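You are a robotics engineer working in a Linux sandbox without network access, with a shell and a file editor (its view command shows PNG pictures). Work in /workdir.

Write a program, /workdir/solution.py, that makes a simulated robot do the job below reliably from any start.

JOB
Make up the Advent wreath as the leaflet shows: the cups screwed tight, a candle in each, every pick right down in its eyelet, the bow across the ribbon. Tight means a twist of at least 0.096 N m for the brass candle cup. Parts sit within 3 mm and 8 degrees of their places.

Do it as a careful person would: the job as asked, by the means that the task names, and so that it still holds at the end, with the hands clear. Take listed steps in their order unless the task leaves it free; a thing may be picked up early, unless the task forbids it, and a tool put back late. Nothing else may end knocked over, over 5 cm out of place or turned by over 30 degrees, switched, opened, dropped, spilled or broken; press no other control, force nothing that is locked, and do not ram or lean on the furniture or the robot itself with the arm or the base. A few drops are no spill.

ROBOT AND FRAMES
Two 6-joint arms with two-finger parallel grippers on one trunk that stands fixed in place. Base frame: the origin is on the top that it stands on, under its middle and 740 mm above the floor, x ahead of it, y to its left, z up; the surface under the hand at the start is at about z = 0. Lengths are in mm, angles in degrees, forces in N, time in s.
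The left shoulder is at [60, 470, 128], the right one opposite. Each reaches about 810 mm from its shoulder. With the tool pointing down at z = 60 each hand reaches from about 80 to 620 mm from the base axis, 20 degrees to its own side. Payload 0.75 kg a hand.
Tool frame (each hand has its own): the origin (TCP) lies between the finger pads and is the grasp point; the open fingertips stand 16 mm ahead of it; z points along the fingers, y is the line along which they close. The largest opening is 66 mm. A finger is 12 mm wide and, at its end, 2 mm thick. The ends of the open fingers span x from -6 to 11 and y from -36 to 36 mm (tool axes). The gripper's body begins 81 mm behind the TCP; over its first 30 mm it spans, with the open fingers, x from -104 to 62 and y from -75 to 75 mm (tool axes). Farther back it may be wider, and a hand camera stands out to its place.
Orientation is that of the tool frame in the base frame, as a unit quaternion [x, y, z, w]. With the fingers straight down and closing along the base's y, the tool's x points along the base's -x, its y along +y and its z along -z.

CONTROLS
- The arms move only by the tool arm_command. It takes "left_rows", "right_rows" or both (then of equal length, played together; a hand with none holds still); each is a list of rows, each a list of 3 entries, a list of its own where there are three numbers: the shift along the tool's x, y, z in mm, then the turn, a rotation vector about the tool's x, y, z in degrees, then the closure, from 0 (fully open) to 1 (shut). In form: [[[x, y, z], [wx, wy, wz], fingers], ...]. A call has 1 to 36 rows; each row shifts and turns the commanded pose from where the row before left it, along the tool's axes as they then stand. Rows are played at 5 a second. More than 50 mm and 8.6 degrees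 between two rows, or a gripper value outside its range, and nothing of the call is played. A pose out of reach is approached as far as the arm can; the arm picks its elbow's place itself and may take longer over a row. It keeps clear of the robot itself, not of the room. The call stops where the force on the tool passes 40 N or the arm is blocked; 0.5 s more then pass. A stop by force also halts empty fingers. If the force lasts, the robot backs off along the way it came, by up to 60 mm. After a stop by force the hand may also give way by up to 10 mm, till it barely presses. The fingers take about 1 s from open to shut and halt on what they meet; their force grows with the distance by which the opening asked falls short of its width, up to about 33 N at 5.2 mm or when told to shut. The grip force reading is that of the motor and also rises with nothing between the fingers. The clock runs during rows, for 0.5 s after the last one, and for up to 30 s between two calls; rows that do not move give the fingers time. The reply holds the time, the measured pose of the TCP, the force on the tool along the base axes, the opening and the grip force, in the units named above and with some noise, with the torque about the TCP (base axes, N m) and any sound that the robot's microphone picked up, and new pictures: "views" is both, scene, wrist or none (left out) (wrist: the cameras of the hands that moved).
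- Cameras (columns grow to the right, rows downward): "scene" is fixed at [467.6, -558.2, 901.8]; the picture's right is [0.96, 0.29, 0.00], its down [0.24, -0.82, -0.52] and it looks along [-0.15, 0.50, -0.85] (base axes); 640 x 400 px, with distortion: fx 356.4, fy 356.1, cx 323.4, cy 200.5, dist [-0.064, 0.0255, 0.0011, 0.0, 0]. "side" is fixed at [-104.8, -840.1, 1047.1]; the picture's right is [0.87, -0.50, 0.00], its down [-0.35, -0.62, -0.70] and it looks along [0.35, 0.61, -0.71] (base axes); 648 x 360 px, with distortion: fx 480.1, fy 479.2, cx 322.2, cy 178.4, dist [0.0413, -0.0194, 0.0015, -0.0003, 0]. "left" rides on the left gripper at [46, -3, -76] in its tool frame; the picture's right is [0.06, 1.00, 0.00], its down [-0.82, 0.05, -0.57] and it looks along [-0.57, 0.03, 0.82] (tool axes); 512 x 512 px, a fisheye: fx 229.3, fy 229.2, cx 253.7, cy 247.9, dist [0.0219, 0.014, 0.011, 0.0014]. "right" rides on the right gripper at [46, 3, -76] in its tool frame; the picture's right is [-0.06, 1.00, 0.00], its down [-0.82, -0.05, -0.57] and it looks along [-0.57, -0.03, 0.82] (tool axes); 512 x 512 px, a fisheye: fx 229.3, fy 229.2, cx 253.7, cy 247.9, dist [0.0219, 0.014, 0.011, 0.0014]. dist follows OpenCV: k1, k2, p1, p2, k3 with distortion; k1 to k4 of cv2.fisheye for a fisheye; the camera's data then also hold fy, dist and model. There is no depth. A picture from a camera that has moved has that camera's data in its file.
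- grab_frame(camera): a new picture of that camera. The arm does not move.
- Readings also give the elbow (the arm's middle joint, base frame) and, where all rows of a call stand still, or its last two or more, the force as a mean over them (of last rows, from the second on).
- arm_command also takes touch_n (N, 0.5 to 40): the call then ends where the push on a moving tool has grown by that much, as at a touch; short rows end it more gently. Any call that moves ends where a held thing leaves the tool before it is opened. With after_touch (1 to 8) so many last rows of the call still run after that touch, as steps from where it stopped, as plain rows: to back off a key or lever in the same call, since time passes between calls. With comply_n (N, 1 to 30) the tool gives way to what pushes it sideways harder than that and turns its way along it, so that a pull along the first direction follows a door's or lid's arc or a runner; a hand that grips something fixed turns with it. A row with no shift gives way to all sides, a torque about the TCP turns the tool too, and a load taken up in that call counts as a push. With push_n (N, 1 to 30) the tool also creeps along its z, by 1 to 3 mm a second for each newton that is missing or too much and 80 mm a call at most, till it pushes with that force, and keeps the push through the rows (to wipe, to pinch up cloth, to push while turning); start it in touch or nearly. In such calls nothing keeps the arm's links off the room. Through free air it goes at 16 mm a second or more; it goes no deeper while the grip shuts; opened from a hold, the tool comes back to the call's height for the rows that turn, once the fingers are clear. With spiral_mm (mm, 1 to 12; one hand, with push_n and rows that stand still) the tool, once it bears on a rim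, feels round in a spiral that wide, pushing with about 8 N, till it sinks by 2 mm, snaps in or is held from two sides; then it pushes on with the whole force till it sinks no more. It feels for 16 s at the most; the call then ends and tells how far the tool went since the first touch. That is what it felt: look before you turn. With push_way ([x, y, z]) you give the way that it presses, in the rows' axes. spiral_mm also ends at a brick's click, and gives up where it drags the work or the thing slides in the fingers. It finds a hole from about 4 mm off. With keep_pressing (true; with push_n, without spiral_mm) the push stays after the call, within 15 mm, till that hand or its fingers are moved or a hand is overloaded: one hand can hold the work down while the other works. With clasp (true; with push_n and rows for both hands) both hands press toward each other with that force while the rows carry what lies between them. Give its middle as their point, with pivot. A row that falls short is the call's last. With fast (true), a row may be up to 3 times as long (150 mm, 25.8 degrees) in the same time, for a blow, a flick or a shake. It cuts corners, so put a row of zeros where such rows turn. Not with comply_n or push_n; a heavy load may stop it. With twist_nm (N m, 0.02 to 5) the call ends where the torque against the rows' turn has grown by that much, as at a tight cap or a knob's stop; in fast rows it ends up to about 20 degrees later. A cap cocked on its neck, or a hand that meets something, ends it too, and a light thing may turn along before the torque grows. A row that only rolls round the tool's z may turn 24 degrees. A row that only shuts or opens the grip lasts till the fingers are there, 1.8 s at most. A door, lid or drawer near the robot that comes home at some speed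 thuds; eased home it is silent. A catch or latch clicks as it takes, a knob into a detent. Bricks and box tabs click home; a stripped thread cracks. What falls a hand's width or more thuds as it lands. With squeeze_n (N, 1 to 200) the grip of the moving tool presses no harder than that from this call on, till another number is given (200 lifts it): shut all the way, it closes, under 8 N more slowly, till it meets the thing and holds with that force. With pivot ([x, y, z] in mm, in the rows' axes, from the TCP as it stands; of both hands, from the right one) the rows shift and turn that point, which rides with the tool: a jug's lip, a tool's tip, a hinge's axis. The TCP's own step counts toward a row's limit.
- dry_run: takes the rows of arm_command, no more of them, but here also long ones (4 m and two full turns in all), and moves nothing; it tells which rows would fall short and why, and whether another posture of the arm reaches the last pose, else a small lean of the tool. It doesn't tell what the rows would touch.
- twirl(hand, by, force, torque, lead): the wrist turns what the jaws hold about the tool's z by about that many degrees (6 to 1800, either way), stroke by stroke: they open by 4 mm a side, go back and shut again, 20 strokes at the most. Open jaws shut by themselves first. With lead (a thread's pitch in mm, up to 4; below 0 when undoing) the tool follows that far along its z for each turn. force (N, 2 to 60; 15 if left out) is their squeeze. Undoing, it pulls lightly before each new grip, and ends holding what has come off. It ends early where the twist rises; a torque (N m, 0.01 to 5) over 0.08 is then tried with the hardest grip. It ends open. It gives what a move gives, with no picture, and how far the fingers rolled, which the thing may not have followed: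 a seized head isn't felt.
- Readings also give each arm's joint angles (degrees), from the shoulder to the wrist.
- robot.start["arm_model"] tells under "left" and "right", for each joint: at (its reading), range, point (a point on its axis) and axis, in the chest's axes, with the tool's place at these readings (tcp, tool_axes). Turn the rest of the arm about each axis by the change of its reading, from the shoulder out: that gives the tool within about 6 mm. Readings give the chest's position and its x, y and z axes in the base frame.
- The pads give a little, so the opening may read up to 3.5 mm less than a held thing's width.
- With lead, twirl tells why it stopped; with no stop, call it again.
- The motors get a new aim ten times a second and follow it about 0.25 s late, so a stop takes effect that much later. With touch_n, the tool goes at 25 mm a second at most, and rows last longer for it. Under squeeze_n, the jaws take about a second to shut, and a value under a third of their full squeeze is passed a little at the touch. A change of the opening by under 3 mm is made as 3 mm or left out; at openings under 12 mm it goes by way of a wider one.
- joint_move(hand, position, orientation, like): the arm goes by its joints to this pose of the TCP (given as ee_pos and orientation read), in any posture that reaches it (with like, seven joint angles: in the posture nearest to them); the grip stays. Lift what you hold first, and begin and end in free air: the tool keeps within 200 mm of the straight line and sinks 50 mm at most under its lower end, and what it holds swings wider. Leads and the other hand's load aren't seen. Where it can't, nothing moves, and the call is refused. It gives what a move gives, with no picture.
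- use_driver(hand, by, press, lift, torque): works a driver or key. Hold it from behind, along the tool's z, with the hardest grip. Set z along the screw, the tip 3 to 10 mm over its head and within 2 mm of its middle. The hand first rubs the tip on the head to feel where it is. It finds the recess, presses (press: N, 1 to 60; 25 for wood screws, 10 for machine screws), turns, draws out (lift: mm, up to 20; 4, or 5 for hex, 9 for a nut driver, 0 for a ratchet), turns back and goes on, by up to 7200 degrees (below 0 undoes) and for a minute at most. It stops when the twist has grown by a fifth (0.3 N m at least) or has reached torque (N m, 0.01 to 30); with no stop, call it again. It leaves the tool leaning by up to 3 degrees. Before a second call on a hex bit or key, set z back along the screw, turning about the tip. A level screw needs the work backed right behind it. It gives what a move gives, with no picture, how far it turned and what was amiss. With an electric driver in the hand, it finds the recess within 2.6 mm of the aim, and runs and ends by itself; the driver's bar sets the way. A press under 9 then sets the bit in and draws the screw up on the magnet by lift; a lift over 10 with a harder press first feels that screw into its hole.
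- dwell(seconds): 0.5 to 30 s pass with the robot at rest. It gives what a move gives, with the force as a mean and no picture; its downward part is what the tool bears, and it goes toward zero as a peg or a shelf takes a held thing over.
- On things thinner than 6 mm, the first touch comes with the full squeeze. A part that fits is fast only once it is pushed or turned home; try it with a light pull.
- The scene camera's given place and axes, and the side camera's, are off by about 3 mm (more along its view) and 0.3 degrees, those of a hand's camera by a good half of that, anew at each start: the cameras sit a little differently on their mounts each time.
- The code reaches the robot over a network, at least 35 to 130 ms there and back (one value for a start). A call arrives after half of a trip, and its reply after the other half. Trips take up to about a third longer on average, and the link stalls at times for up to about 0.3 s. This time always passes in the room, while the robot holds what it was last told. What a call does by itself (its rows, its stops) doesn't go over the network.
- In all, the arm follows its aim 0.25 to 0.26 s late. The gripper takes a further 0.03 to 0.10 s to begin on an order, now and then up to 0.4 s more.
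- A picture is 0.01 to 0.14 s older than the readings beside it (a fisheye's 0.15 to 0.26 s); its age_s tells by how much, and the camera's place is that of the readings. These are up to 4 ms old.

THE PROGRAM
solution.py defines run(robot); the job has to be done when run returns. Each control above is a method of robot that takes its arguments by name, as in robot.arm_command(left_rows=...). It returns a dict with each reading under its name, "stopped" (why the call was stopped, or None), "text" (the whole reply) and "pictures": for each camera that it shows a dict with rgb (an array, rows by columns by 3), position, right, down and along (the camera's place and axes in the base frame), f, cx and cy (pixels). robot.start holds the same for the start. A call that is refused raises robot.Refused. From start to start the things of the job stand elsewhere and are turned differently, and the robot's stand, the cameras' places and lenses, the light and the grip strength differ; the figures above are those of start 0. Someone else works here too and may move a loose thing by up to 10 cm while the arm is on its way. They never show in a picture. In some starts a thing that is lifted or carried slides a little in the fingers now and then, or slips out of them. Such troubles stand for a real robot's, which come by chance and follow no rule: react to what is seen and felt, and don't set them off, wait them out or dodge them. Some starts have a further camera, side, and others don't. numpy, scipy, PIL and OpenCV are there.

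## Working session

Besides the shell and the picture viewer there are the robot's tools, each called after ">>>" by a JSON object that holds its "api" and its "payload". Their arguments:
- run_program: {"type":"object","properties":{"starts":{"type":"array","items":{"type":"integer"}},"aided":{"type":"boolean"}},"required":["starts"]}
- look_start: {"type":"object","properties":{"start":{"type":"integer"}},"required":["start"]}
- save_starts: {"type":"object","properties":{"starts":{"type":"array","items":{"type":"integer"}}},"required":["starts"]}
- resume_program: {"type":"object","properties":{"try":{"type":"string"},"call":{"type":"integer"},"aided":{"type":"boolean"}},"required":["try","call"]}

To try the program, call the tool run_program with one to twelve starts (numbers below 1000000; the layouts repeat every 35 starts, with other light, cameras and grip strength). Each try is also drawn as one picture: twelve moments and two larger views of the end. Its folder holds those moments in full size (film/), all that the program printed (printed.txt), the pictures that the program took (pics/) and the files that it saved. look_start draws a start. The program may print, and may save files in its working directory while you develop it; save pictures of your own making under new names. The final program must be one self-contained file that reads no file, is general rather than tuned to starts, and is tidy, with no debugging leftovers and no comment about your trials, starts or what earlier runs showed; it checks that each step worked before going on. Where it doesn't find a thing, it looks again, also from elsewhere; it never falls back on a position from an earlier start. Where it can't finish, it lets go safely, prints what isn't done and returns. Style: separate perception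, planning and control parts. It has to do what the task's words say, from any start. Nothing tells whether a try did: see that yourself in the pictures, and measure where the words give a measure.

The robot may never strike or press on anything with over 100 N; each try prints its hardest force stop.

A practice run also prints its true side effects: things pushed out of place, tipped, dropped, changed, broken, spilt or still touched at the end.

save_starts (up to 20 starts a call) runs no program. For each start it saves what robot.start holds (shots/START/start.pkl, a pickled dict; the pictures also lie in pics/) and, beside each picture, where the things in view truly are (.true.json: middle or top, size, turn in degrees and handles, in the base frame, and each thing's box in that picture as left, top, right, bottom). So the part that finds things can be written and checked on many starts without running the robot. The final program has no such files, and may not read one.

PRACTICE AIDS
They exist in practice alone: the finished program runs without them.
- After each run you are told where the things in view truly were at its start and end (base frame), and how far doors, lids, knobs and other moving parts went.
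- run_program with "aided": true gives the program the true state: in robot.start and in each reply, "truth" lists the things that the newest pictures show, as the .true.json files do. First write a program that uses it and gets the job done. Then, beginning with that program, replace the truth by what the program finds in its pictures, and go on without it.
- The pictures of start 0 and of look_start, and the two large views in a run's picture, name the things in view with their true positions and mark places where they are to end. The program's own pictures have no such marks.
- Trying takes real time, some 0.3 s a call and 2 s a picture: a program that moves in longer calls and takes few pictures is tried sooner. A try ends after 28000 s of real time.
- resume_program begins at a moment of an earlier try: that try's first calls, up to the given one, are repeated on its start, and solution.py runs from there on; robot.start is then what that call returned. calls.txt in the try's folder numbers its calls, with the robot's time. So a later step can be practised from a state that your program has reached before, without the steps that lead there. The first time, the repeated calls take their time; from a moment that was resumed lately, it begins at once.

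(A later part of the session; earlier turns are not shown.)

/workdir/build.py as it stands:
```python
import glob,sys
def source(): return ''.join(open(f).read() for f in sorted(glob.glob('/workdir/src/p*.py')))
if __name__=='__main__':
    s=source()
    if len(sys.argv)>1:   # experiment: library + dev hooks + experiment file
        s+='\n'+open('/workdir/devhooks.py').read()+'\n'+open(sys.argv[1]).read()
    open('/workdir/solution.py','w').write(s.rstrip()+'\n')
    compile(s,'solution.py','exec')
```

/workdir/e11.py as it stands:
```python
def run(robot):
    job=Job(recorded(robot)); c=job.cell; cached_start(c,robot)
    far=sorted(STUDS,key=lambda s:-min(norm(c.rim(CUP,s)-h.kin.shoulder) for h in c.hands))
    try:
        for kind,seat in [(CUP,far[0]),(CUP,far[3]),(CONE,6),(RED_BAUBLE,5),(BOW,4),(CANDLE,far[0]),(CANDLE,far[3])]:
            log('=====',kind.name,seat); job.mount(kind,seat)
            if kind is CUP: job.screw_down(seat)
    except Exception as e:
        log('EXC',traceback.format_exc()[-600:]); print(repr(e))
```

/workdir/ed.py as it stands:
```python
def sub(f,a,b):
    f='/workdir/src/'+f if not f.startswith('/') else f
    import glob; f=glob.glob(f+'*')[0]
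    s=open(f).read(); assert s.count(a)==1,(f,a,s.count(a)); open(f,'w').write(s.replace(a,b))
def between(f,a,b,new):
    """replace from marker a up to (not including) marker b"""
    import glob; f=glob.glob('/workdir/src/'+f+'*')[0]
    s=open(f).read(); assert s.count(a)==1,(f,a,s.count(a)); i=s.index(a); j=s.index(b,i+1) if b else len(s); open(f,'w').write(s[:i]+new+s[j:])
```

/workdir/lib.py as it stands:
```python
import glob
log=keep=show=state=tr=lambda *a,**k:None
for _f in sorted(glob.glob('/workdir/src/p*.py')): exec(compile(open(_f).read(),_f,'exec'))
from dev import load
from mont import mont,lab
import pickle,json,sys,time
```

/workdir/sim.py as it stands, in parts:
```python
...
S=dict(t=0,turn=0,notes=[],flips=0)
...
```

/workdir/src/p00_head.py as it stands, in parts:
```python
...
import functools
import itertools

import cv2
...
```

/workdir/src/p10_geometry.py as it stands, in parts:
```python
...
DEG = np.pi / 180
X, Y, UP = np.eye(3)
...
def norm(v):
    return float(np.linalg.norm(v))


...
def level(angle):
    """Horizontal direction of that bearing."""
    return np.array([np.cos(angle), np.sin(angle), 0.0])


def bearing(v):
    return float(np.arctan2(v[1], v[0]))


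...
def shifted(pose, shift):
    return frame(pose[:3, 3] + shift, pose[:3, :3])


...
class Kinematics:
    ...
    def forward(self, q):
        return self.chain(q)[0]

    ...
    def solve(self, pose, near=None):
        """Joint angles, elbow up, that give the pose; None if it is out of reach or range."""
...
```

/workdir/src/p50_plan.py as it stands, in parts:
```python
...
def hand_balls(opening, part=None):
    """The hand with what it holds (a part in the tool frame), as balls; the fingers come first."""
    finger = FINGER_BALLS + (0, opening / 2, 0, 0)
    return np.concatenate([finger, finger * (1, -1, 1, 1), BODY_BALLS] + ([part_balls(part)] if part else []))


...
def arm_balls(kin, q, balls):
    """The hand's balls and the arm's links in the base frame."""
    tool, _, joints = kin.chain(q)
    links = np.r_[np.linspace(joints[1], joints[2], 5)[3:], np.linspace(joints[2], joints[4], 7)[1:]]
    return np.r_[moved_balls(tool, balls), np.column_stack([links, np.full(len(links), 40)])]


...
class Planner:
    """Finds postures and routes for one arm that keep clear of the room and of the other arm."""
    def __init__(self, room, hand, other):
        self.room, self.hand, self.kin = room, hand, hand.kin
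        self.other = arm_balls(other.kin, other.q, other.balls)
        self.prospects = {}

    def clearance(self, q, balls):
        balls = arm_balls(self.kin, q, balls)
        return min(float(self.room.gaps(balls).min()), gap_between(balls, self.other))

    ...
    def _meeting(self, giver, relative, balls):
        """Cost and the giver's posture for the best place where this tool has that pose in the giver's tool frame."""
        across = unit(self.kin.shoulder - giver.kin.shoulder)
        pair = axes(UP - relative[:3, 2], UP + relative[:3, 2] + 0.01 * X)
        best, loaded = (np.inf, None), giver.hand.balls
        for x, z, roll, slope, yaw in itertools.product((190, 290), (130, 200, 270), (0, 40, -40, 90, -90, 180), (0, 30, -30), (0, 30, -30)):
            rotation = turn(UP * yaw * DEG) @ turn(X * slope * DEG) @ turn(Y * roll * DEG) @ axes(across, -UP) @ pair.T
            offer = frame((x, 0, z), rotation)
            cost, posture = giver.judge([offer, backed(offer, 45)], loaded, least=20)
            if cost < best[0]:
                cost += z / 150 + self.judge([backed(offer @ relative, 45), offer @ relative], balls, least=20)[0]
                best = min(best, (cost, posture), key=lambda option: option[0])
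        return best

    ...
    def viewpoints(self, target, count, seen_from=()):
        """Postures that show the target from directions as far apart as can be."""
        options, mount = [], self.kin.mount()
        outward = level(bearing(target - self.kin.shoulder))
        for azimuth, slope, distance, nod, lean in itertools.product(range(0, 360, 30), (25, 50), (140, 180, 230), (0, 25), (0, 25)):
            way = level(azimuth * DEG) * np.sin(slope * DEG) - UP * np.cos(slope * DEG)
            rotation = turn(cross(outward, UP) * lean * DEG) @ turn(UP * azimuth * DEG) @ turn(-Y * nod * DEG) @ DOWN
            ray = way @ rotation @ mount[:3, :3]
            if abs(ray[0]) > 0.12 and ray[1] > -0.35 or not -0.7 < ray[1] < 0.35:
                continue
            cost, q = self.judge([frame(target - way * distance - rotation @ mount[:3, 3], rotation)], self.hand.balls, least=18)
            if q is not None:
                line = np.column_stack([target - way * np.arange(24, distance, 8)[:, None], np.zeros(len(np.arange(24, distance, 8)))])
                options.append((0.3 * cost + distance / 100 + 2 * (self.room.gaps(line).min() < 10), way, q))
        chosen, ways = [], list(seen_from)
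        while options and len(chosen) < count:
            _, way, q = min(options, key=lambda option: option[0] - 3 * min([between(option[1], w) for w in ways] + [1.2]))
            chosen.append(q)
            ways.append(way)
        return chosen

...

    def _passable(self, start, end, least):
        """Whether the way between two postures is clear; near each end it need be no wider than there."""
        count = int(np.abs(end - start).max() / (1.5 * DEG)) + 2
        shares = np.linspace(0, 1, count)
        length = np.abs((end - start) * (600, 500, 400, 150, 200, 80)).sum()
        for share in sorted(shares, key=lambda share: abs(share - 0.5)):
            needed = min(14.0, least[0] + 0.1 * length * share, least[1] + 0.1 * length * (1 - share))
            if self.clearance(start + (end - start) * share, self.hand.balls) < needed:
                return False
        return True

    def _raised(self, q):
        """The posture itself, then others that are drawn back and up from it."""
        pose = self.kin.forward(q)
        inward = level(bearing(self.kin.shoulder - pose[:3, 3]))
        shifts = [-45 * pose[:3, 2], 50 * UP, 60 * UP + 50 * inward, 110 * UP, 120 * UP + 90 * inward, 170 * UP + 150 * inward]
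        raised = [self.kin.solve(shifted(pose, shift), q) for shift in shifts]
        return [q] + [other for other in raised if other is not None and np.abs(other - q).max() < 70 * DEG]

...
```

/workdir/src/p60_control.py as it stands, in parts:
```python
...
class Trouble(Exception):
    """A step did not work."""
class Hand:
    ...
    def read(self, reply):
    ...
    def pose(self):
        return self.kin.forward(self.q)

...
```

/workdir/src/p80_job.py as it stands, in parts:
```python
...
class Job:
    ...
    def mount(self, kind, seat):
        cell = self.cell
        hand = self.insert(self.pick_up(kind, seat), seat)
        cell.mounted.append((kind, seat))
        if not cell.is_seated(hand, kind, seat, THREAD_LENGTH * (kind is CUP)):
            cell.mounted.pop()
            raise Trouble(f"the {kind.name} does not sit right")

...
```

```bash
cd /workdir && cat >> sim.py <<'EOF'
EOF
python - <<'EOF'
s=open('/workdir/sim.py').read()
s=s.replace("VERB=0\n","""VERB=0
_route=Planner.route
def route(p,goal):
    try: return _route(p,goal)
    except Trouble:
        f=[x.name for x in traceback.extract_stack()[-4:-1]]
        S['notes'].append(f"{f} {p.hand.q/DEG} {p.hand.pose[:3,3]} {[round(p.clearance(q,p.hand.balls)) for q in p._raised(p.hand.q)]} -> {goal/DEG} {p.kin.forward(goal)[:3,3]} {[round(p.clearance(q,p.hand.balls)) for q in p._raised(goal)]}"); raise
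Planner.route=route
""")
open('/workdir/sim.py','w').write(s)
EOF
(timeout 570 python sim.py "range(0,18)" > v/s1.txt 2>&1 &  timeout 570 python sim.py "range(18,35)" > v/s2.txt 2>&1; wait); cat v/s1.txt v/s2.txt | cut -c1-260
```

```text
0 FAIL sim 1608 cpu 17 flips 0 
    ['insert', 'look_at_load', 'travel'] [  84.   -6.  140.  -36.   72. -120.] [190. 306.  71.] [14, 30, 30, 30, 30, 30] -> [ 79.  37.  70. -42.  91. 115.] [279.  35. 108.] [30, 16, 30, 30, 30, 30, 30] 
    cup3 TROUBLE the left arm finds no free way 
    ['recover', 'put_down', 'travel'] [  84.   -6.  140.  -36.   72. -120.] [190. 306.  71.] [14, 30, 30, 30, 30, 30] -> [ 52. -19. 142.   0.  56.  -0.] [190. 306.  65.] [30, 30, 30, 28, 30, 30, 30]
1 FAIL sim 2094 cpu 30 flips 0 
    ['pick_up', 'take', 'travel'] [ 42.   9. 103. -18.  85. 136.] [ 346. -299.  118.] [30, 30, 30, 30, 30, 30, 30] -> [ 15. -21. 142.  11.  36. -22.] [ 330. -374.   96.] [12, 30, 30, 30, 30, 30, 30] 
    pine9 TROUBLE the right arm finds no free way 
    ['pick_up', 'take', 'travel'] [ 28.  21.  85.   0.  74. -62.] [458. 259. 102.] [14, 23, 28, 30, 30, 30, 30] -> [ 56.  44.  54. -40. 102. 115.] [438. 139. 118.] [12, 30, 30, 30, 30, 30, 30] 
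    cand0 TROUBLE the left arm finds no free way 
    ['pick_up', 'take', 'travel'] [ 28.  21.  85.   0.  74. -62.] [458. 259. 102.] [14, 23, 28, 30, 30, 30, 30] -> [ 44.  10. 103. -21.  43.  42.] [432. 174. 126.] [11, 30, 30, 30, 30, 30, 30] 
    cand1 TROUBLE the left arm finds no free way 
    cand2 TROUBLE the left arm finds no free way 
    cand3 TROUBLE the left arm finds no free way
2 FAIL sim 1827 cpu 20 flips 0 
    gold8 grasp right cost 9.3 0 72 
    ['pick_up', 'take', 'travel'] [  6.  42.  56.   0.  81. 126.] [ 600. -417.   66.] [20, 20, 20, 20, 20, 30, 30] -> [  4.  39.  62.   0.  77. -11.] [ 595. -431.   67.] [8, 8, 8, 27, 14, 30, 30] 
    gold8 TROUBLE the right arm finds no free way
3 ok sim 1710 cpu 16 flips 0
4 FAIL sim 1939 cpu 25 flips 0 
    ['pick_up', 'take', 'travel'] [ 18.  11. 100.   0.  69. -72.] [438. 349. 102.] [11, 23, 28, 30, 30, 30, 30] -> [ 35.  -3. 119. -17.  37.  31.] [412. 264. 126.] [11, 30, 30, 30, 30, 30, 30] 
    cand1 TROUBLE the left arm finds no free way 
    cand2 TROUBLE the left arm finds no free way 
    cand3 TROUBLE the left arm finds no free way
5 FAIL sim 1821 cpu 20 flips 0 
    bow4 TROUBLE neither hand can get at the bow
6 ok sim 1757 cpu 20 flips 2 
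    bow4 grasp right cost 16.2 -20 -120 
    bow4 handover to left 1 0 [290.   0. 130.] [ 54.  26.  78.  30.  66. 104.]
7 FAIL sim 1839 cpu 23 flips 0 
    ['pick_up', 'take', 'travel'] [ 21.  10. 104.  -0.  66. 141.] [ 418. -330.   90.] [25, 30, 30, 30, 30, 30, 30] -> [  0. -17. 139.  21.  39. -46.] [ 357. -424.   94.] [12, 30, 30, 30, 30, 30, 30] 
    pine9 TROUBLE the right arm finds no free way
8 FAIL sim 1802 cpu 22 flips 0 
    pine9 TROUBLE neither hand can get at the pine cone
9 FAIL sim 1850 cpu 25 flips 2 
    bow4 grasp right cost 15.6 -20 -120 
    bow4 handover to left 1 10 [290.  -0. 130.] [54. 26. 78. 30. 67. 93.] 
    ['pick_up', 'take', 'travel'] [ 29.  22.  89.  -0.  69. 119.] [450. 251.  77.] [26, 30, 30, 26, 30, 30, 30] -> [ 19.  -5. 121.   9.  34. -16.] [432. 323. 126.] [12, 30, 30, 30, 30, 30, 30] 
    cand3 TROUBLE the left arm finds no free way
10 FAIL sim 1895 cpu 27 flips 0 
    ['pick_up', 'take', 'travel'] [ 34.  24.  81. -11.  98. 155.] [ 406. -281.  118.] [30, 30, 30, 30, 30, 30, 30] -> [  7. -14. 140.  39.  35. -71.] [ 357. -360.   93.] [12, 30, 30, 30, 30, 30, 30] 
    pine9 TROUBLE the right arm finds no free way 
    ['pick_up', 'take', 'travel'] [   6.   15.   99.   -0.   65. -114.] [468. 427.  77.] [26, 30, 30, 26, 30, 30, 30] -> [  8. -11. 128.  15.  35. -28.] [413. 387. 126.] [12, 30, 30, 30, 30, 30, 30] 
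    cand3 TROUBLE the left arm finds no free way
11 FAIL sim 1914 cpu 26 flips 0 
    ['pick_up', 'take', 'travel'] [ 28.  18.  90. -13.  93. 150.] [ 402. -336.  118.] [30, 30, 30, 30, 30, 30, 30] -> [  5. -18. 139.  18.  38. -39.] [ 353. -406.   96.] [12, 30, 30, 30, 30, 30, 30] 
    pine9 TROUBLE the right arm finds no free way 
    ['pick_up', 'take', 'travel'] [  15.   26.   82.   -0.   72. -135.] [514. 347.  77.] [26, 30, 30, 13, 30, 30, 30] -> [ 18.  -4. 121.   9.  34. -17.] [439. 331. 126.] [11, 30, 30, 30, 30, 30, 30] 
    cand3 TROUBLE the left arm finds no free way
12 ok sim 1744 cpu 18 flips 0
13 ok sim 1711 cpu 18 flips 0
14 FAIL sim 2061 cpu 29 flips 2 
    ['pick_up', 'take', 'travel'] [ 53.   9. 104. -15.  87. 146.] [ 290. -248.  116.] [30, 30, 30, 30, 30, 30, 30] -> [ 27. -27. 146.  12.  37. -26.] [ 277. -329.   94.] [12, 30, 30, 30, 30, 30, 30] 
    pine9 TROUBLE the right arm finds no free way 
    bow4 grasp right cost 15.5 -20 140 
    bow4 handover to left 1 0 [190.   0. 200.] [ 73.  14. 133.  -4. -71. -33.] 
    ['pick_up', 'take', 'travel'] [ 14.  13. 101.  28.  62. -88.] [446. 288. 104.] [8, 19, 28, 30, 30, 30, 30] -> [ 34.  -2. 118. -15.  36.  29.] [420. 262. 126.] [11, 30, 30, 30, 30, 30, 30] 
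    cand1 TROUBLE the left arm finds no free way 
    cand2 TROUBLE the left arm finds no free way 
    cand3 TROUBLE the left arm finds no free way
15 FAIL sim 1797 cpu 21 flips 0 
    ['pick_up', 'take', 'travel'] [ 36.  22.  85. -10.  96. 157.] [ 383. -273.  118.] [30, 30, 30, 30, 30, 30, 30] -> [ 21. -18. 139.   9.  35. -19.] [ 336. -343.   96.] [12, 30, 30, 30, 30, 30, 30] 
    pine9 TROUBLE the right arm finds no free way
16 ok sim 1713 cpu 18 flips 0
17 FAIL sim 2002 cpu 29 flips 0 
    ['pick_up', 'take', 'travel'] [  16.   14.  101.    7.   88. -165.] [ 362. -358.   92.] [17, 30, 30, 30, 30, 30, 30] -> [ 14. -25. 145.  15.  38. -31.] [ 310. -374.   96.] [12, 30, 30, 30, 30, 30, 30] 
    pine9 TROUBLE the right arm finds no free way 
    ['pick_up', 'take', 'travel'] [  26.   15.  101.   -0.   65. -154.] [424. 294.  76.] [26, 30, 30, 12, 30, 30, 30] -> [ 40. -17. 133. -24.  40.  46.] [340. 301. 126.] [11, 30, 30, 30, 30, 30, 30] 
    cand2 TROUBLE the left arm finds no free way 
    ['pick_up', 'take', 'travel'] [  26.   15.  101.    0.   65. -154.] [424. 294.  76.] [26, 30, 30, 12, 30, 30, 30] -> [ 40. -17. 133. -24.  40.  46.] [340. 301. 126.] [11, 30, 30, 30, 30, 30, 30] 
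    cand3 TROUBLE the left arm finds no free way
18 ok sim 1756 cpu 19 flips 0 
    pine9 grasp right cost 16.6 -31 105 
    pine9 handover to left -3 33 [290.  -0. 130.] [ 65.  13. 100.  -7.  29.  26.]
19 FAIL sim 1787 cpu 20 flips 0 
    ['pick_up', 'take', 'travel'] [  22.   20.   88.    9.   95. -159.] [ 385. -302.  116.] [30, 30, 30, 30, 30, 30, 30] -> [ 15. -21. 146.  39.  36. -66.] [ 305. -329.   91.] [12, 30, 30, 30, 30, 30, 30] 
    pine9 TROUBLE the right arm finds no free way
20 ok sim 1760 cpu 17 flips 0
21 ok sim 1714 cpu 17 flips 0
22 FAIL sim 1924 cpu 25 flips 2 
    bow4 grasp right cost 16.0 -20 160 
    bow4 handover to left 1 0 [190.  -0. 270.] [ 69.   9. 129. -13. -71. -27.] 
    ['pick_up', 'take', 'travel'] [ 20.  13.  97.   0.  70. -70.] [444. 331. 102.] [14, 23, 28, 30, 30, 30, 30] -> [ 37.  -0. 116. -19.  38.  36.] [418. 246. 126.] [11, 30, 30, 30, 30, 30, 30] 
    cand1 TROUBLE the left arm finds no free way 
    cand2 TROUBLE the left arm finds no free way 
    cand3 TROUBLE the left arm finds no free way
23 ok sim 1765 cpu 21 flips 2 
    bow4 grasp right cost 15.8 -20 -120 
    bow4 handover to left 1 0 [290.   0. 200.] [56. 11. 90. 29. 48. 73.]
24 ok sim 1713 cpu 18 flips 0
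25 ok sim 1726 cpu 18 flips 0
26 ok sim 1699 cpu 19 flips 0
27 FAIL sim 1905 cpu 29 flips 0 
    ['pick_up', 'take', 'travel'] [  12.    7.   99.    0.   74. -108.] [435. 393. 135.] [30, 30, 30, 30, 30, 30, 30] -> [ 42. -15. 131. -24.  40.  47.] [344. 287. 126.] [12, 30, 30, 30, 30, 30, 30] 
    cand2 TROUBLE the left arm finds no free way 
    cand3 TROUBLE the left arm finds no free way
28 FAIL sim 1808 cpu 23 flips 0 
    ['pick_up', 'take', 'travel'] [  17.   10.  108.    0.   63. -103.] [419. 360.  76.] [26, 30, 30, 26, 30, 30, 30] -> [ 19. -15. 132.  18.  37. -35.] [368. 326. 126.] [11, 30, 30, 30, 30, 30, 30] 
    cand3 TROUBLE the left arm finds no free way
29 ok sim 1702 cpu 18 flips 0
30 FAIL sim 1846 cpu 23 flips 0 
    ['pick_up', 'take', 'travel'] [ 31.  22.  89.  -0.  69. 121.] [444. 242.  77.] [26, 30, 30, 26, 30, 30, 30] -> [ 21.  -6. 122.   7.  34. -13.] [426. 314. 126.] [11, 30, 30, 30, 30, 30, 30] 
    cand3 TROUBLE the left arm finds no free way
31 ok sim 1697 cpu 18 flips 0
32 FAIL sim 2083 cpu 31 flips 0 
    ['pick_up', 'take', 'travel'] [  14.   12.  104.    6.   88. -167.] [ 354. -372.   92.] [17, 30, 30, 30, 30, 30, 30] -> [ 14. -29. 147.  11.  38. -23.] [ 301. -386.   96.] [12, 30, 30, 30, 30, 30, 30] 
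    pine9 TROUBLE the right arm finds no free way 
    ['pick_up', 'take', 'travel'] [ 20.  13. 101.  27.  60. -82.] [435. 248. 104.] [8, 19, 28, 30, 30, 30, 30] -> [ 52.  41.  60. -36. 107. 125.] [423. 182. 118.] [16, 30, 30, 30, 30, 30, 30] 
    cand1 TROUBLE the left arm finds no free way 
    ['pick_up', 'take', 'travel'] [ 20.  13. 101.  27.  60. -82.] [435. 248. 104.] [8, 19, 28, 30, 30, 30, 30] -> [ 42.   1. 114. -21.  39.  40.] [409. 221. 126.] [12, 30, 30, 30, 30, 30, 30] 
    cand2 TROUBLE the left arm finds no free way 
    cand3 TROUBLE the left arm finds no free way
33 FAIL sim 1786 cpu 19 flips 0 
    ['pick_up', 'take', 'travel'] [   9.   17.   97.   -0.   66. -141.] [474. 405.  77.] [26, 30, 30, 13, 30, 30, 30] -> [  8. -14. 131.  17.  36. -31.] [400. 388. 126.] [12, 30, 30, 30, 30, 30, 30] 
    cand3 TROUBLE the left arm finds no free way
34 FAIL sim 1860 cpu 21 flips 0 
    ['pick_up', 'take', 'travel'] [ 30.  17.  92. -12.  92. 152.] [ 388. -326.  116.] [30, 30, 30, 30, 30, 30, 30] -> [ 11. -21. 142.  12.  36. -25.] [ 338. -394.   94.] [12, 30, 30, 30, 30, 30, 30] 
    pine9 TROUBLE the right arm finds no free way
```

```bash
cd /workdir && python - <<'EOF'
from ed import *
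between('p50','    def _passable(',None,'''    def _passable(self, start, end, margin):
        """Whether the way between two postures is clear by the margin; near each end it need be no wider than there."""
        ends = [(self.kin.forward(q)[:3, 3], self.clearance(q, self.balls) - 2) for q in (start, end)]
        count = int(np.abs((end - start) * (1, 1, 1, 0.5, 0.5, 0.4)).max() / DEG) + 2
        for share in sorted(np.linspace(0, 1, count), key=lambda share: abs(share - 0.5)):
            q = start + (end - start) * share
            gap = self.clearance(q, self.balls)
            if gap < margin and all(gap < least + 0.2 * max(norm(self.kin.forward(q)[:3, 3] - point) - 15, 0) for point, least in ends):
                return False
        return True

    def _raised(self, q):
        """Postures that are drawn back and up from this one."""
        pose = self.kin.forward(q)
        inward = level(bearing(self.kin.shoulder - pose[:3, 3]))
        shifts = [-45 * pose[:3, 2], 50 * UP, 60 * UP + 50 * inward, 110 * UP, 120 * UP + 90 * inward, 170 * UP + 150 * inward]
        raised = [self.kin.solve(shifted(pose, shift), q) for shift in shifts]
        return [other for other in raised if other is not None and self.clearance(other, self.balls) > 12]

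    def route(self, goal):
        """Postures to pass on the shortest free way to the goal, the goal included."""
        nodes = np.array([self.hand.q, goal, self.hand.rest_posture, *self._raised(self.hand.q), *self._raised(goal)])
        lengths = cdist(nodes, nodes, "cityblock", w=(6, 5, 4, 1.5, 2, 0.8)) + 0.3
        for margin in (14, 7):
            ways, reached = [(0.0, 0.0, [0])], set()
            while ways:
                _, length, way = heapq.heappop(ways)
                if way[-1] in reached or len(way) > 1 and not self._passable(*nodes[way[-2:]], margin):
                    continue
                if way[-1] == 1:
                    return nodes[way[1:]]
                reached.add(way[-1])
                for node, step in enumerate(lengths[way[-1]]):
                    heapq.heappush(ways, (length + step + lengths[node, 1], length + step, way + [node]))
        raise Trouble(f"the {self.hand.name} arm finds no free way")


''')
sub('p00','import itertools\n','import heapq\nimport itertools\n')
s=open('src/p50_plan.py').read()
s=s.replace('self.hand.balls','self.balls').replace('self.room, self.hand, self.kin = room, hand, hand.kin\n','self.room, self.hand, self.kin, self.balls = room, hand, hand.kin, hand.balls\n').replace('giver.hand.balls','giver.balls')
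s=s.replace('''    def clearance(self, q, balls):
        balls = arm_balls(self.kin, q, balls)''','''    def clearance(self, q):
        balls = arm_balls(self.kin, q, self.balls)''').replace('self.clearance(q, self.balls)','self.clearance(q)').replace('self.clearance(other, self.balls)','self.clearance(other)')
s=s.replace('''        options, mount = [], self.kin.mount()
''','''        options, mount, balls = [], self.kin.mount(), np.r_[self.balls, hand_balls(20)]
''').replace('rotation)], self.balls, least=18)','rotation)], balls, least=18)')
open('src/p50_plan.py','w').write(s)
s=open('sim.py').read().replace('p.clearance(q,p.hand.balls)','p.clearance(q)').replace('in p._raised(p.hand.q)','in [p.hand.q]+p._raised(p.hand.q)').replace('in p._raised(goal)','in [goal]+p._raised(goal)'); open('sim.py','w').write(s)
EOF
cat > simall.sh <<'EOF'
(timeout 570 python sim.py "range(0,18)" $1 > v/s1.txt 2>&1 &  timeout 570 python sim.py "range(18,35)" $1 > v/s2.txt 2>&1; wait); cat v/s1.txt v/s2.txt | cut -c1-230
EOF
sh simall.sh | grep -v "ok.*flips 0$"
```

```text
2 ok sim 1737 cpu 14 flips 0 
    gold8 grasp right cost 9.3 0 72
5 FAIL sim 1823 cpu 14 flips 0 
    bow4 TROUBLE neither hand can get at the bow
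6 ok sim 1744 cpu 15 flips 2 
    bow4 grasp right cost 16.2 -20 -120 
    bow4 handover to left 1 0 [290.   0. 130.] [ 54.  26.  78.  30.  66. 104.]
8 FAIL sim 1799 cpu 17 flips 0 
    pine9 TROUBLE neither hand can get at the pine cone
9 ok sim 1759 cpu 17 flips 2 
    bow4 grasp right cost 15.6 -20 -120 
    bow4 handover to left 1 10 [290.  -0. 130.] [54. 26. 78. 30. 67. 93.]
14 ok sim 1722 cpu 16 flips 2 
    bow4 grasp right cost 15.5 -20 140 
    bow4 handover to left 1 0 [190.   0. 200.] [ 73.  14. 133.  -4. -71. -33.]
18 ok sim 1763 cpu 18 flips 0 
    pine9 grasp right cost 16.6 -31 105 
    pine9 handover to left -3 33 [290.  -0. 130.] [ 65.  13. 100.  -7.  29.  26.]
22 ok sim 1723 cpu 16 flips 2 
    bow4 grasp right cost 16.0 -20 160 
    bow4 handover to left 1 0 [190.  -0. 270.] [ 69.   9. 129. -13. -71. -27.]
23 ok sim 1769 cpu 15 flips 2 
    bow4 grasp right cost 15.8 -20 -120 
    bow4 handover to left 1 0 [290.   0. 200.] [56. 11. 90. 29. 48. 73.]
```

```bash
cd /workdir && python build.py e11.py
```

```text
(no output)
```

>>> {"api": "run_program", "payload": {"starts": [1,3,7,12,16], "aided": true}}

```text
start 1: the program crashed; ended at 65 s after 29 calls; force stops 0; side effects: none; picture: runs/019_start1/film.png
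truly, at the start (base frame, mm): fir ring middle [359.0, -42.0, 32.0], turned 1.0 degrees; advent candle middle [455.0, 168.0, 63.0], turned -90.0 degrees; advent candle middle [454.0, 228.0, 63.0], turned -90.0 degrees; advent candle middle [454.0, 288.0, 63.0], turned -90.0 degrees; advent candle middle [453.0, 348.0, 63.0], turned -90.0 degrees; red bauble pick middle [437.0, -202.0, 40.0], turned -90.0 degrees; pine cone pick middle [438.0, -282.0, 45.0], turned -90.0 degrees; gold bauble pick middle [473.0, -365.0, 38.0], turned -100.0 degrees; gold bauble pick middle [347.0, -203.0, 40.0], turned -90.0 degrees; red bauble pick middle [348.0, -283.0, 40.0], turned -90.0 degrees; pine cone pick middle [349.0, -363.0, 45.0], turned -90.0 degrees; stiff bow pick middle [206.0, -284.0, 30.0], turned 68.0 degrees; brass candle cup middle [344.0, 205.0, 28.0], turned 148.0 degrees; brass candle cup middle [379.0, 327.0, 28.0], turned 170.0 degrees; brass candle cup middle [194.0, 210.0, 28.0], turned 54.0 degrees; brass candle cup middle [217.0, 317.0, 28.0], turned 124.0 degrees
truly, at the end (base frame, mm): fir ring middle [359.0, -42.0, 32.0], turned 1.0 degrees; advent candle middle [455.0, 168.0, 63.0], turned -90.0 degrees; advent candle middle [454.0, 228.0, 63.0], turned -90.0 degrees; advent candle middle [454.0, 288.0, 63.0], turned -90.0 degrees; advent candle middle [453.0, 348.0, 63.0], turned -90.0 degrees; red bauble pick middle [437.0, -202.0, 40.0], turned -90.0 degrees; pine cone pick middle [438.0, -282.0, 45.0], turned -90.0 degrees; gold bauble pick middle [473.0, -365.0, 38.0], turned -100.0 degrees; gold bauble pick middle [347.0, -203.0, 40.0], turned -90.0 degrees; red bauble pick middle [348.0, -283.0, 40.0], turned -90.0 degrees; pine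 cone pick middle [349.0, -363.0, 45.0], turned -90.0 degrees; stiff bow pick middle [206.0, -284.0, 30.0], turned 68.0 degrees; brass candle cup middle [344.0, 205.0, 28.0], turned 148.0 degrees; brass candle cup middle [379.0, 327.0, 28.0], turned 170.0 degrees; brass candle cup middle [194.0, 210.0, 28.0], turned 54.0 degrees; brass candle cup middle [217.0, 317.0, 28.0], turned 124.0 degrees
Traceback (most recent call last):
  File "solution.py", line 1964, in run
    job=Job(recorded(robot)); c=job.cell; cached_start(c,robot)
                                          ~~~~~~~~~~~~^^^^^^^^^
  File "solution.py", line 1960, in cached_start
    cell.calibrate(); cell.survey(cell.hands)
                      ~~~~~~~~~~~^^^^^^^^^^^^
TypeError: Cell.survey() takes 1 positional argument but 2 were given

start 3: the program crashed; ended at 63 s after 29 calls; force stops 0; side effects: none; picture: runs/019_start3/film.png
truly, at the start (base frame, mm): fir ring middle [350.0, -16.0, 32.0], turned -89.0 degrees; advent candle middle [429.0, 166.0, 63.0], turned -89.0 degrees; advent candle middle [428.0, 226.0, 63.0], turned -89.0 degrees; advent candle middle [426.0, 286.0, 63.0], turned -89.0 degrees; advent candle middle [425.0, 346.0, 63.0], turned -89.0 degrees; red bauble pick middle [416.0, -205.0, 40.0], turned -89.0 degrees; pine cone pick middle [418.0, -285.0, 45.0], turned -89.0 degrees; gold bauble pick middle [420.0, -365.0, 40.0], turned -89.0 degrees; gold bauble pick middle [326.0, -206.0, 40.0], turned -89.0 degrees; red bauble pick middle [328.0, -286.0, 40.0], turned -89.0 degrees; pine cone pick middle [369.0, -337.0, 43.0], turned -119.0 degrees; stiff bow pick middle [198.0, -299.0, 30.0], turned 100.0 degrees; brass candle cup middle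 [367.0, 196.0, 28.0], turned -93.0 degrees; brass candle cup middle [367.0, 307.0, 28.0], turned -84.0 degrees; brass candle cup middle [255.0, 197.0, 28.0], turned 73.0 degrees; brass candle cup middle [174.0, 318.0, 28.0], turned -136.0 degrees
truly, at the end (base frame, mm): fir ring middle [350.0, -16.0, 32.0], turned -89.0 degrees; advent candle middle [429.0, 166.0, 63.0], turned -89.0 degrees; advent candle middle [428.0, 226.0, 63.0], turned -89.0 degrees; advent candle middle [426.0, 286.0, 63.0], turned -89.0 degrees; advent candle middle [425.0, 346.0, 63.0], turned -89.0 degrees; red bauble pick middle [416.0, -205.0, 40.0], turned -89.0 degrees; pine cone pick middle [418.0, -285.0, 45.0], turned -89.0 degrees; gold bauble pick middle [420.0, -365.0, 40.0], turned -89.0 degrees; gold bauble pick middle [326.0, -206.0, 40.0], turned -89.0 degrees; red bauble pick middle [328.0, -286.0, 40.0], turned -89.0 degrees; pine cone pick middle [369.0, -337.0, 43.0], turned -119.0 degrees; stiff bow pick middle [198.0, -299.0, 30.0], turned 100.0 degrees; brass candle cup middle [367.0, 196.0, 28.0], turned -93.0 degrees; brass candle cup middle [367.0, 307.0, 28.0], turned -84.0 degrees; brass candle cup middle [255.0, 197.0, 28.0], turned 73.0 degrees; brass candle cup middle [174.0, 318.0, 28.0], turned -136.0 degrees
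Traceback (most recent call last):
  File "solution.py", line 1964, in run
    job=Job(recorded(robot)); c=job.cell; cached_start(c,robot)
                                          ~~~~~~~~~~~~^^^^^^^^^
  File "solution.py", line 1960, in cached_start
    cell.calibrate(); cell.survey(cell.hands)
                      ~~~~~~~~~~~^^^^^^^^^^^^
TypeError: Cell.survey() takes 1 positional argument but 2 were given

start 7: the program crashed; ended at 65 s after 29 calls; force stops 0; side effects: none; picture: runs/019_start7/film.png
truly, at the start (base frame, mm): fir ring middle [382.0, -82.0, 32.0], turned -91.0 degrees; advent candle middle [468.0, 96.0, 63.0], turned -91.0 degrees; advent candle middle [469.0, 156.0, 63.0], turned -91.0 degrees; advent candle middle [470.0, 216.0, 63.0], turned -91.0 degrees; advent candle middle [471.0, 276.0, 63.0], turned -91.0 degrees; red bauble pick middle [442.0, -273.0, 40.0], turned -91.0 degrees; pine cone pick middle [441.0, -353.0, 45.0], turned -91.0 degrees; gold bauble pick middle [460.0, -420.0, 39.0], turned -150.0 degrees; gold bauble pick middle [352.0, -272.0, 40.0], turned -91.0 degrees; red bauble pick middle [351.0, -352.0, 40.0], turned -91.0 degrees; pine cone pick middle [375.0, -412.0, 43.0], turned -148.0 degrees; stiff bow pick middle [184.0, -344.0, 18.0], turned 152.0 degrees; brass candle cup middle [392.0, 93.0, 28.0], turned 63.0 degrees; brass candle cup middle [344.0, 223.0, 28.0], turned -126.0 degrees; brass candle cup middle [308.0, 116.0, 28.0], turned -47.0 degrees; brass candle cup middle [214.0, 272.0, 28.0], turned 178.0 degrees
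truly, at the end (base frame, mm): fir ring middle [382.0, -82.0, 32.0], turned -91.0 degrees; advent candle middle [468.0, 96.0, 63.0], turned -91.0 degrees; advent candle middle [469.0, 156.0, 63.0], turned -91.0 degrees; advent candle middle [470.0, 216.0, 63.0], turned -91.0 degrees; advent candle middle [471.0, 276.0, 63.0], turned -91.0 degrees; red bauble pick middle [442.0, -273.0, 40.0], turned -91.0 degrees; pine cone pick middle [441.0, -353.0, 45.0], turned -91.0 degrees; gold bauble pick middle [460.0, -420.0, 39.0], turned -150.0 degrees; gold bauble pick middle [352.0, -272.0, 40.0], turned -91.0 degrees; red bauble pick middle [351.0, -352.0, 40.0], turned -91.0 degrees; pine cone pick middle [375.0, -412.0, 43.0], turned -148.0 degrees; stiff bow pick middle [184.0, -344.0, 18.0], turned 152.0 degrees; brass candle cup middle [392.0, 93.0, 28.0], turned 63.0 degrees; brass candle cup middle [344.0, 223.0, 28.0], turned -126.0 degrees; brass candle cup middle [308.0, 116.0, 28.0], turned -47.0 degrees; brass candle cup middle [214.0, 272.0, 28.0], turned 178.0 degrees
Traceback (most recent call last):
  File "solution.py", line 1964, in run
    job=Job(recorded(robot)); c=job.cell; cached_start(c,robot)
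                                          ~~~~~~~~~~~~^^^^^^^^^
  File "solution.py", line 1960, in cached_start
    cell.calibrate(); cell.survey(cell.hands)
                      ~~~~~~~~~~~^^^^^^^^^^^^
TypeError: Cell.survey() takes 1 positional argument but 2 were given

start 12: the program crashed; ended at 62 s after 29 calls; force stops 0; side effects: none; picture: runs/019_start12/film.png
truly, at the start (base frame, mm): fir ring middle [390.0, -69.0, 32.0], turned -91.0 degrees; advent candle middle [476.0, 110.0, 63.0], turned -91.0 degrees; advent candle middle [477.0, 170.0, 63.0], turned -91.0 degrees; advent candle middle [478.0, 230.0, 63.0], turned -91.0 degrees; advent candle middle [479.0, 290.0, 63.0], turned -91.0 degrees; red bauble pick middle [451.0, -234.0, 38.0], turned 59.0 degrees; pine cone pick middle [475.0, -330.0, 43.0], turned -153.0 degrees; gold bauble pick middle [469.0, -432.0, 38.0], turned -63.0 degrees; gold bauble pick middle [359.0, -258.0, 40.0], turned -91.0 degrees; red bauble pick middle [358.0, -338.0, 40.0], turned -91.0 degrees; pine cone pick middle [386.0, -414.0, 43.0], turned 108.0 degrees; stiff bow pick middle [262.0, -278.0, 30.0], turned 30.0 degrees; brass candle cup middle [357.0, 139.0, 28.0], turned 170.0 degrees; brass candle cup middle [379.0, 250.0, 28.0], turned 94.0 degrees; brass candle cup middle [186.0, 182.0, 16.0], turned -124.0 degrees; brass candle cup middle [251.0, 305.0, 28.0], turned -160.0 degrees
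truly, at the end (base frame, mm): fir ring middle [390.0, -69.0, 32.0], turned -91.0 degrees; advent candle middle [476.0, 110.0, 63.0], turned -91.0 degrees; advent candle middle [477.0, 170.0, 63.0], turned -91.0 degrees; advent candle middle [478.0, 230.0, 63.0], turned -91.0 degrees; advent candle middle [479.0, 290.0, 63.0], turned -91.0 degrees; red bauble pick middle [451.0, -234.0, 38.0], turned 59.0 degrees; pine cone pick middle [475.0, -330.0, 43.0], turned -153.0 degrees; gold bauble pick middle [469.0, -432.0, 38.0], turned -63.0 degrees; gold bauble pick middle [359.0, -258.0, 40.0], turned -91.0 degrees; red bauble pick middle [358.0, -338.0, 40.0], turned -91.0 degrees; pine cone pick middle [386.0, -414.0, 43.0], turned 108.0 degrees; stiff bow pick middle [262.0, -278.0, 30.0], turned 30.0 degrees; brass candle cup middle [357.0, 139.0, 28.0], turned 170.0 degrees; brass candle cup middle [379.0, 250.0, 28.0], turned 94.0 degrees; brass candle cup middle [186.0, 182.0, 16.0], turned -124.0 degrees; brass candle cup middle [251.0, 305.0, 28.0], turned -160.0 degrees
Traceback (most recent call last):
  File "solution.py", line 1964, in run
    job=Job(recorded(robot)); c=job.cell; cached_start(c,robot)
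                                          ~~~~~~~~~~~~^^^^^^^^^
  File "solution.py", line 1960, in cached_start
    cell.calibrate(); cell.survey(cell.hands)
                      ~~~~~~~~~~~^^^^^^^^^^^^
TypeError: Cell.survey() takes 1 positional argument but 2 were given

start 16: the program crashed; ended at 62 s after 29 calls; force stops 0; side effects: none; picture: runs/019_start16/film.png
truly, at the start (base frame, mm): fir ring middle [366.0, -20.0, 32.0], turned -91.0 degrees; advent candle middle [451.0, 159.0, 63.0], turned -91.0 degrees; advent candle middle [451.0, 219.0, 63.0], turned -91.0 degrees; advent candle middle [452.0, 279.0, 63.0], turned -91.0 degrees; advent candle middle [453.0, 339.0, 63.0], turned -91.0 degrees; red bauble pick middle [427.0, -210.0, 40.0], turned -91.0 degrees; pine cone pick middle [426.0, -290.0, 45.0], turned -91.0 degrees; gold bauble pick middle [407.0, -403.0, 38.0], turned 96.0 degrees; gold bauble pick middle [315.0, -221.0, 38.0], turned -133.0 degrees; red bauble pick middle [295.0, -318.0, 38.0], turned -107.0 degrees; pine cone pick middle [335.0, -369.0, 45.0], turned -91.0 degrees; stiff bow pick middle [233.0, -332.0, 30.0], turned 56.0 degrees; brass candle cup middle [356.0, 180.0, 28.0], turned -91.0 degrees; brass candle cup middle [332.0, 316.0, 28.0], turned -65.0 degrees; brass candle cup middle [196.0, 230.0, 28.0], turned 81.0 degrees; brass candle cup middle [255.0, 345.0, 28.0], turned -124.0 degrees
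truly, at the end (base frame, mm): fir ring middle [366.0, -20.0, 32.0], turned -91.0 degrees; advent candle middle [451.0, 159.0, 63.0], turned -91.0 degrees; advent candle middle [451.0, 219.0, 63.0], turned -91.0 degrees; advent candle middle [452.0, 279.0, 63.0], turned -91.0 degrees; advent candle middle [453.0, 339.0, 63.0], turned -91.0 degrees; red bauble pick middle [427.0, -210.0, 40.0], turned -91.0 degrees; pine cone pick middle [426.0, -290.0, 45.0], turned -91.0 degrees; gold bauble pick middle [407.0, -403.0, 38.0], turned 96.0 degrees; gold bauble pick middle [315.0, -221.0, 38.0], turned -133.0 degrees; red bauble pick middle [295.0, -318.0, 38.0], turned -107.0 degrees; pine cone pick middle [335.0, -369.0, 45.0], turned -91.0 degrees; stiff bow pick middle [233.0, -332.0, 30.0], turned 56.0 degrees; brass candle cup middle [356.0, 180.0, 28.0], turned -91.0 degrees; brass candle cup middle [332.0, 316.0, 28.0], turned -65.0 degrees; brass candle cup middle [196.0, 230.0, 28.0], turned 81.0 degrees; brass candle cup middle [255.0, 345.0, 28.0], turned -124.0 degrees
Traceback (most recent call last):
  File "solution.py", line 1964, in run
    job=Job(recorded(robot)); c=job.cell; cached_start(c,robot)
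                                          ~~~~~~~~~~~~^^^^^^^^^
  File "solution.py", line 1960, in cached_start
    cell.calibrate(); cell.survey(cell.hands)
                      ~~~~~~~~~~~^^^^^^^^^^^^
TypeError: Cell.survey() takes 1 positional argument but 2 were given
```

```bash
cd /workdir && ls && wc -l src/*.py devhooks.py e11.py && cat devhooks.py && cat e11.py && cat build.py
```

```text
__pycache__
a1.py
a2.py
a3.py
a4.py
a5.py
a6.py
build.py
cache
cal.pkl
data.py
dev.py
devhooks.py
e1.py
e10.py
e11.py
e2.py
e3.py
e4.py
e5.py
e6.py
e7.py
e8.py
e9.py
ed.py
fv.py
kin.py
lib.py
lv.py
mont.py
ortho.py
pics
plot.py
pv.py
ringfit.py
runs
rv.py
shots
sim.py
simall.sh
solution.py
src
src_ctx4
start0
sysid.py
t1.py
t10.py
t11.py
t12.py
t13.py
t14.py
t15.py
t16.py
t17.py
t18.py
t19.py
t2.py
t20.py
t21.py
t22.py
t23.py
t24.py
t25.py
t26.py
t27.py
t28.py
t29.py
t3.py
t30.py
t31.py
t32.py
t32b.py
t33.py
t34.py
t4.py
t5.py
t6.py
t7.py
t8.py
t9.py
tab.py
up.py
v
   15 src/p00_head.py
  213 src/p10_geometry.py
   75 src/p20_model.py
  245 src/p30_view.py
  257 src/p40_parts.py
  380 src/p50_plan.py
  238 src/p60_control.py
  229 src/p70_cell.py
  263 src/p80_job.py
   45 devhooks.py
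    9 e11.py
 1969 total
import sys,pickle,time,os,traceback; sys.path.insert(0,'/workdir')
from dev import Rec
np.set_printoptions(precision=1,suppress=True,linewidth=250)
REC=[None]; LAST=[None]
def log(*a):
    r=REC[0]
    with open('dev.txt','a') as f: print('%d %.0f'%(r.n,r.last['time_s']) if r else '',*a,file=f)
def state(h,tag=''):
    log('  ',tag,h.name[0],h.pose[:3,3],'F',h.force,'op',h.opening,h.reply[h.name+'_grasp_force'],h.reply['stopped'] or '')
def keep(view):
    r=REC[0]; view.n=r.n; view.truth=getattr(r,'truth',None)
    with open('views.pkl','ab') as f: pickle.dump((r.n,view.pose,view.kin.errors,view.reading,view.opening),f)
def show(view,part,tag,rim=None):
    kind,pose=part.kind,part.pose
    w=Window(view,pose[:3,3] if rim is None else (pose[:3,3]+rim)/2,kind.size+4,(kind.size+4)/120); im=w.cut(np.ascontiguousarray(view.rgb[...,::-1])); im=np.uint8(255*(np.clip(im,0,255)/255)**.7)
    im[w.seen<.5]=im[w.seen<.5]*.7+[40,0,0]
    d=w.draw(kind,pose)
    for k,col in((0,(255,255,0)),(1,(0,255,255))):
        for c in cv2.findContours(np.uint8(d[...,k]>.5),cv2.RETR_LIST,cv2.CHAIN_APPROX_NONE)[0]:
            c=c[::3,0]; im[c[:,1],c[:,0]]=col
    if rim is not None:
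        c=(rim+np.array([level(a)*3.5 for a in np.arange(12)*np.pi/6])-w.eye)@w.rotation; c=np.int32(c[:,:2]*w.focal/c[:,2:]+w.cells/2).clip(0,w.cells-1); im[c[:,1],c[:,0]]=(255,0,255)
    cv2.putText(im,'%d %s'%(view.n,tag),(3,14),0,.5,(0,255,255),1)
    os.makedirs('fit',exist_ok=True); cv2.imwrite('fit/%04d_%s.png'%(view.n,tag),im)
    with open('fits.pkl','ab') as f: pickle.dump((view.n,tag,kind.name,pose,rim),f)
    if rim is None and LAST[0] is not part: LAST[0]=part; log('  ',tag,kind.name,part.middle,'T%.0f q%.2f'%(part.tilt/DEG,part.quality))
def tr(cell,view,kind,p):
    T=view.truth or []
    ring=[t for t in T if t['name']=='fir ring']
    T=[t for t in T if kind.name in t['name'] and ('cup' in t['name'])==(kind is CUP)]
    if T:
        t=min(T,key=lambda t:norm(np.array(t['centre'])[:2]-p[:2])); log('   TRUE',t['name'],t['centre'],'yaw',t['yaw'],'tilt',t['tilt'],t['foot_top_z'],[(r['centre'],r['yaw']) for r in ring])
def recorded(robot):
    REC[0]=Rec(robot); return REC[0]
def cached_start(cell,robot):
    """calibration and first survey, cached by start"""
    st=robot.start
    key='/workdir/cache/c%d_%d_%d.pkl'%(st['pictures']['left']['rgb'].astype(int).sum()//100000,st['left_ee_pos'][0],st['right_ee_pos'][1])
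    if os.path.exists(key):
        cell.ring,cell.hands[0].kin.errors,cell.hands[1].kin.errors,ground,loose=pickle.load(open(key,'rb'))
        cell.room=Room(cell.ring,[h.kin.shoulder for h in cell.hands]); cell.room.ground=ground; cell.loose=[Part(KINDS[k],p,q) for k,p,q in loose]
        for h in cell.hands: h.renew_aim(); h.go([h.rest_posture])
    else:
        cell.calibrate(); cell.survey(cell.hands)
        pickle.dump((cell.ring,cell.hands[0].kin.errors,cell.hands[1].kin.errors,cell.room.ground,[(KINDS.index(p.kind),p.pose,p.quality) for p in cell.loose]),open(key,'wb'))
def run(robot):
    job=Job(recorded(robot)); c=job.cell; cached_start(c,robot)
    far=sorted(STUDS,key=lambda s:-min(norm(c.rim(CUP,s)-h.kin.shoulder) for h in c.hands))
    try:
        for kind,seat in [(CUP,far[0]),(CUP,far[3]),(CONE,6),(RED_BAUBLE,5),(BOW,4),(CANDLE,far[0]),(CANDLE,far[3])]:
            log('=====',kind.name,seat); job.mount(kind,seat)
            if kind is CUP: job.screw_down(seat)
    except Exception as e:
        log('EXC',traceback.format_exc()[-600:]); print(repr(e))
import glob,sys
def source(): return ''.join(open(f).read() for f in sorted(glob.glob('/workdir/src/p*.py')))
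if __name__=='__main__':
    s=source()
    if len(sys.argv)>1:   # experiment: library + dev hooks + experiment file
        s+='\n'+open('/workdir/devhooks.py').read()+'\n'+open(sys.argv[1]).read()
    open('/workdir/solution.py','w').write(s.rstrip()+'\n')
    compile(s,'solution.py','exec')
```

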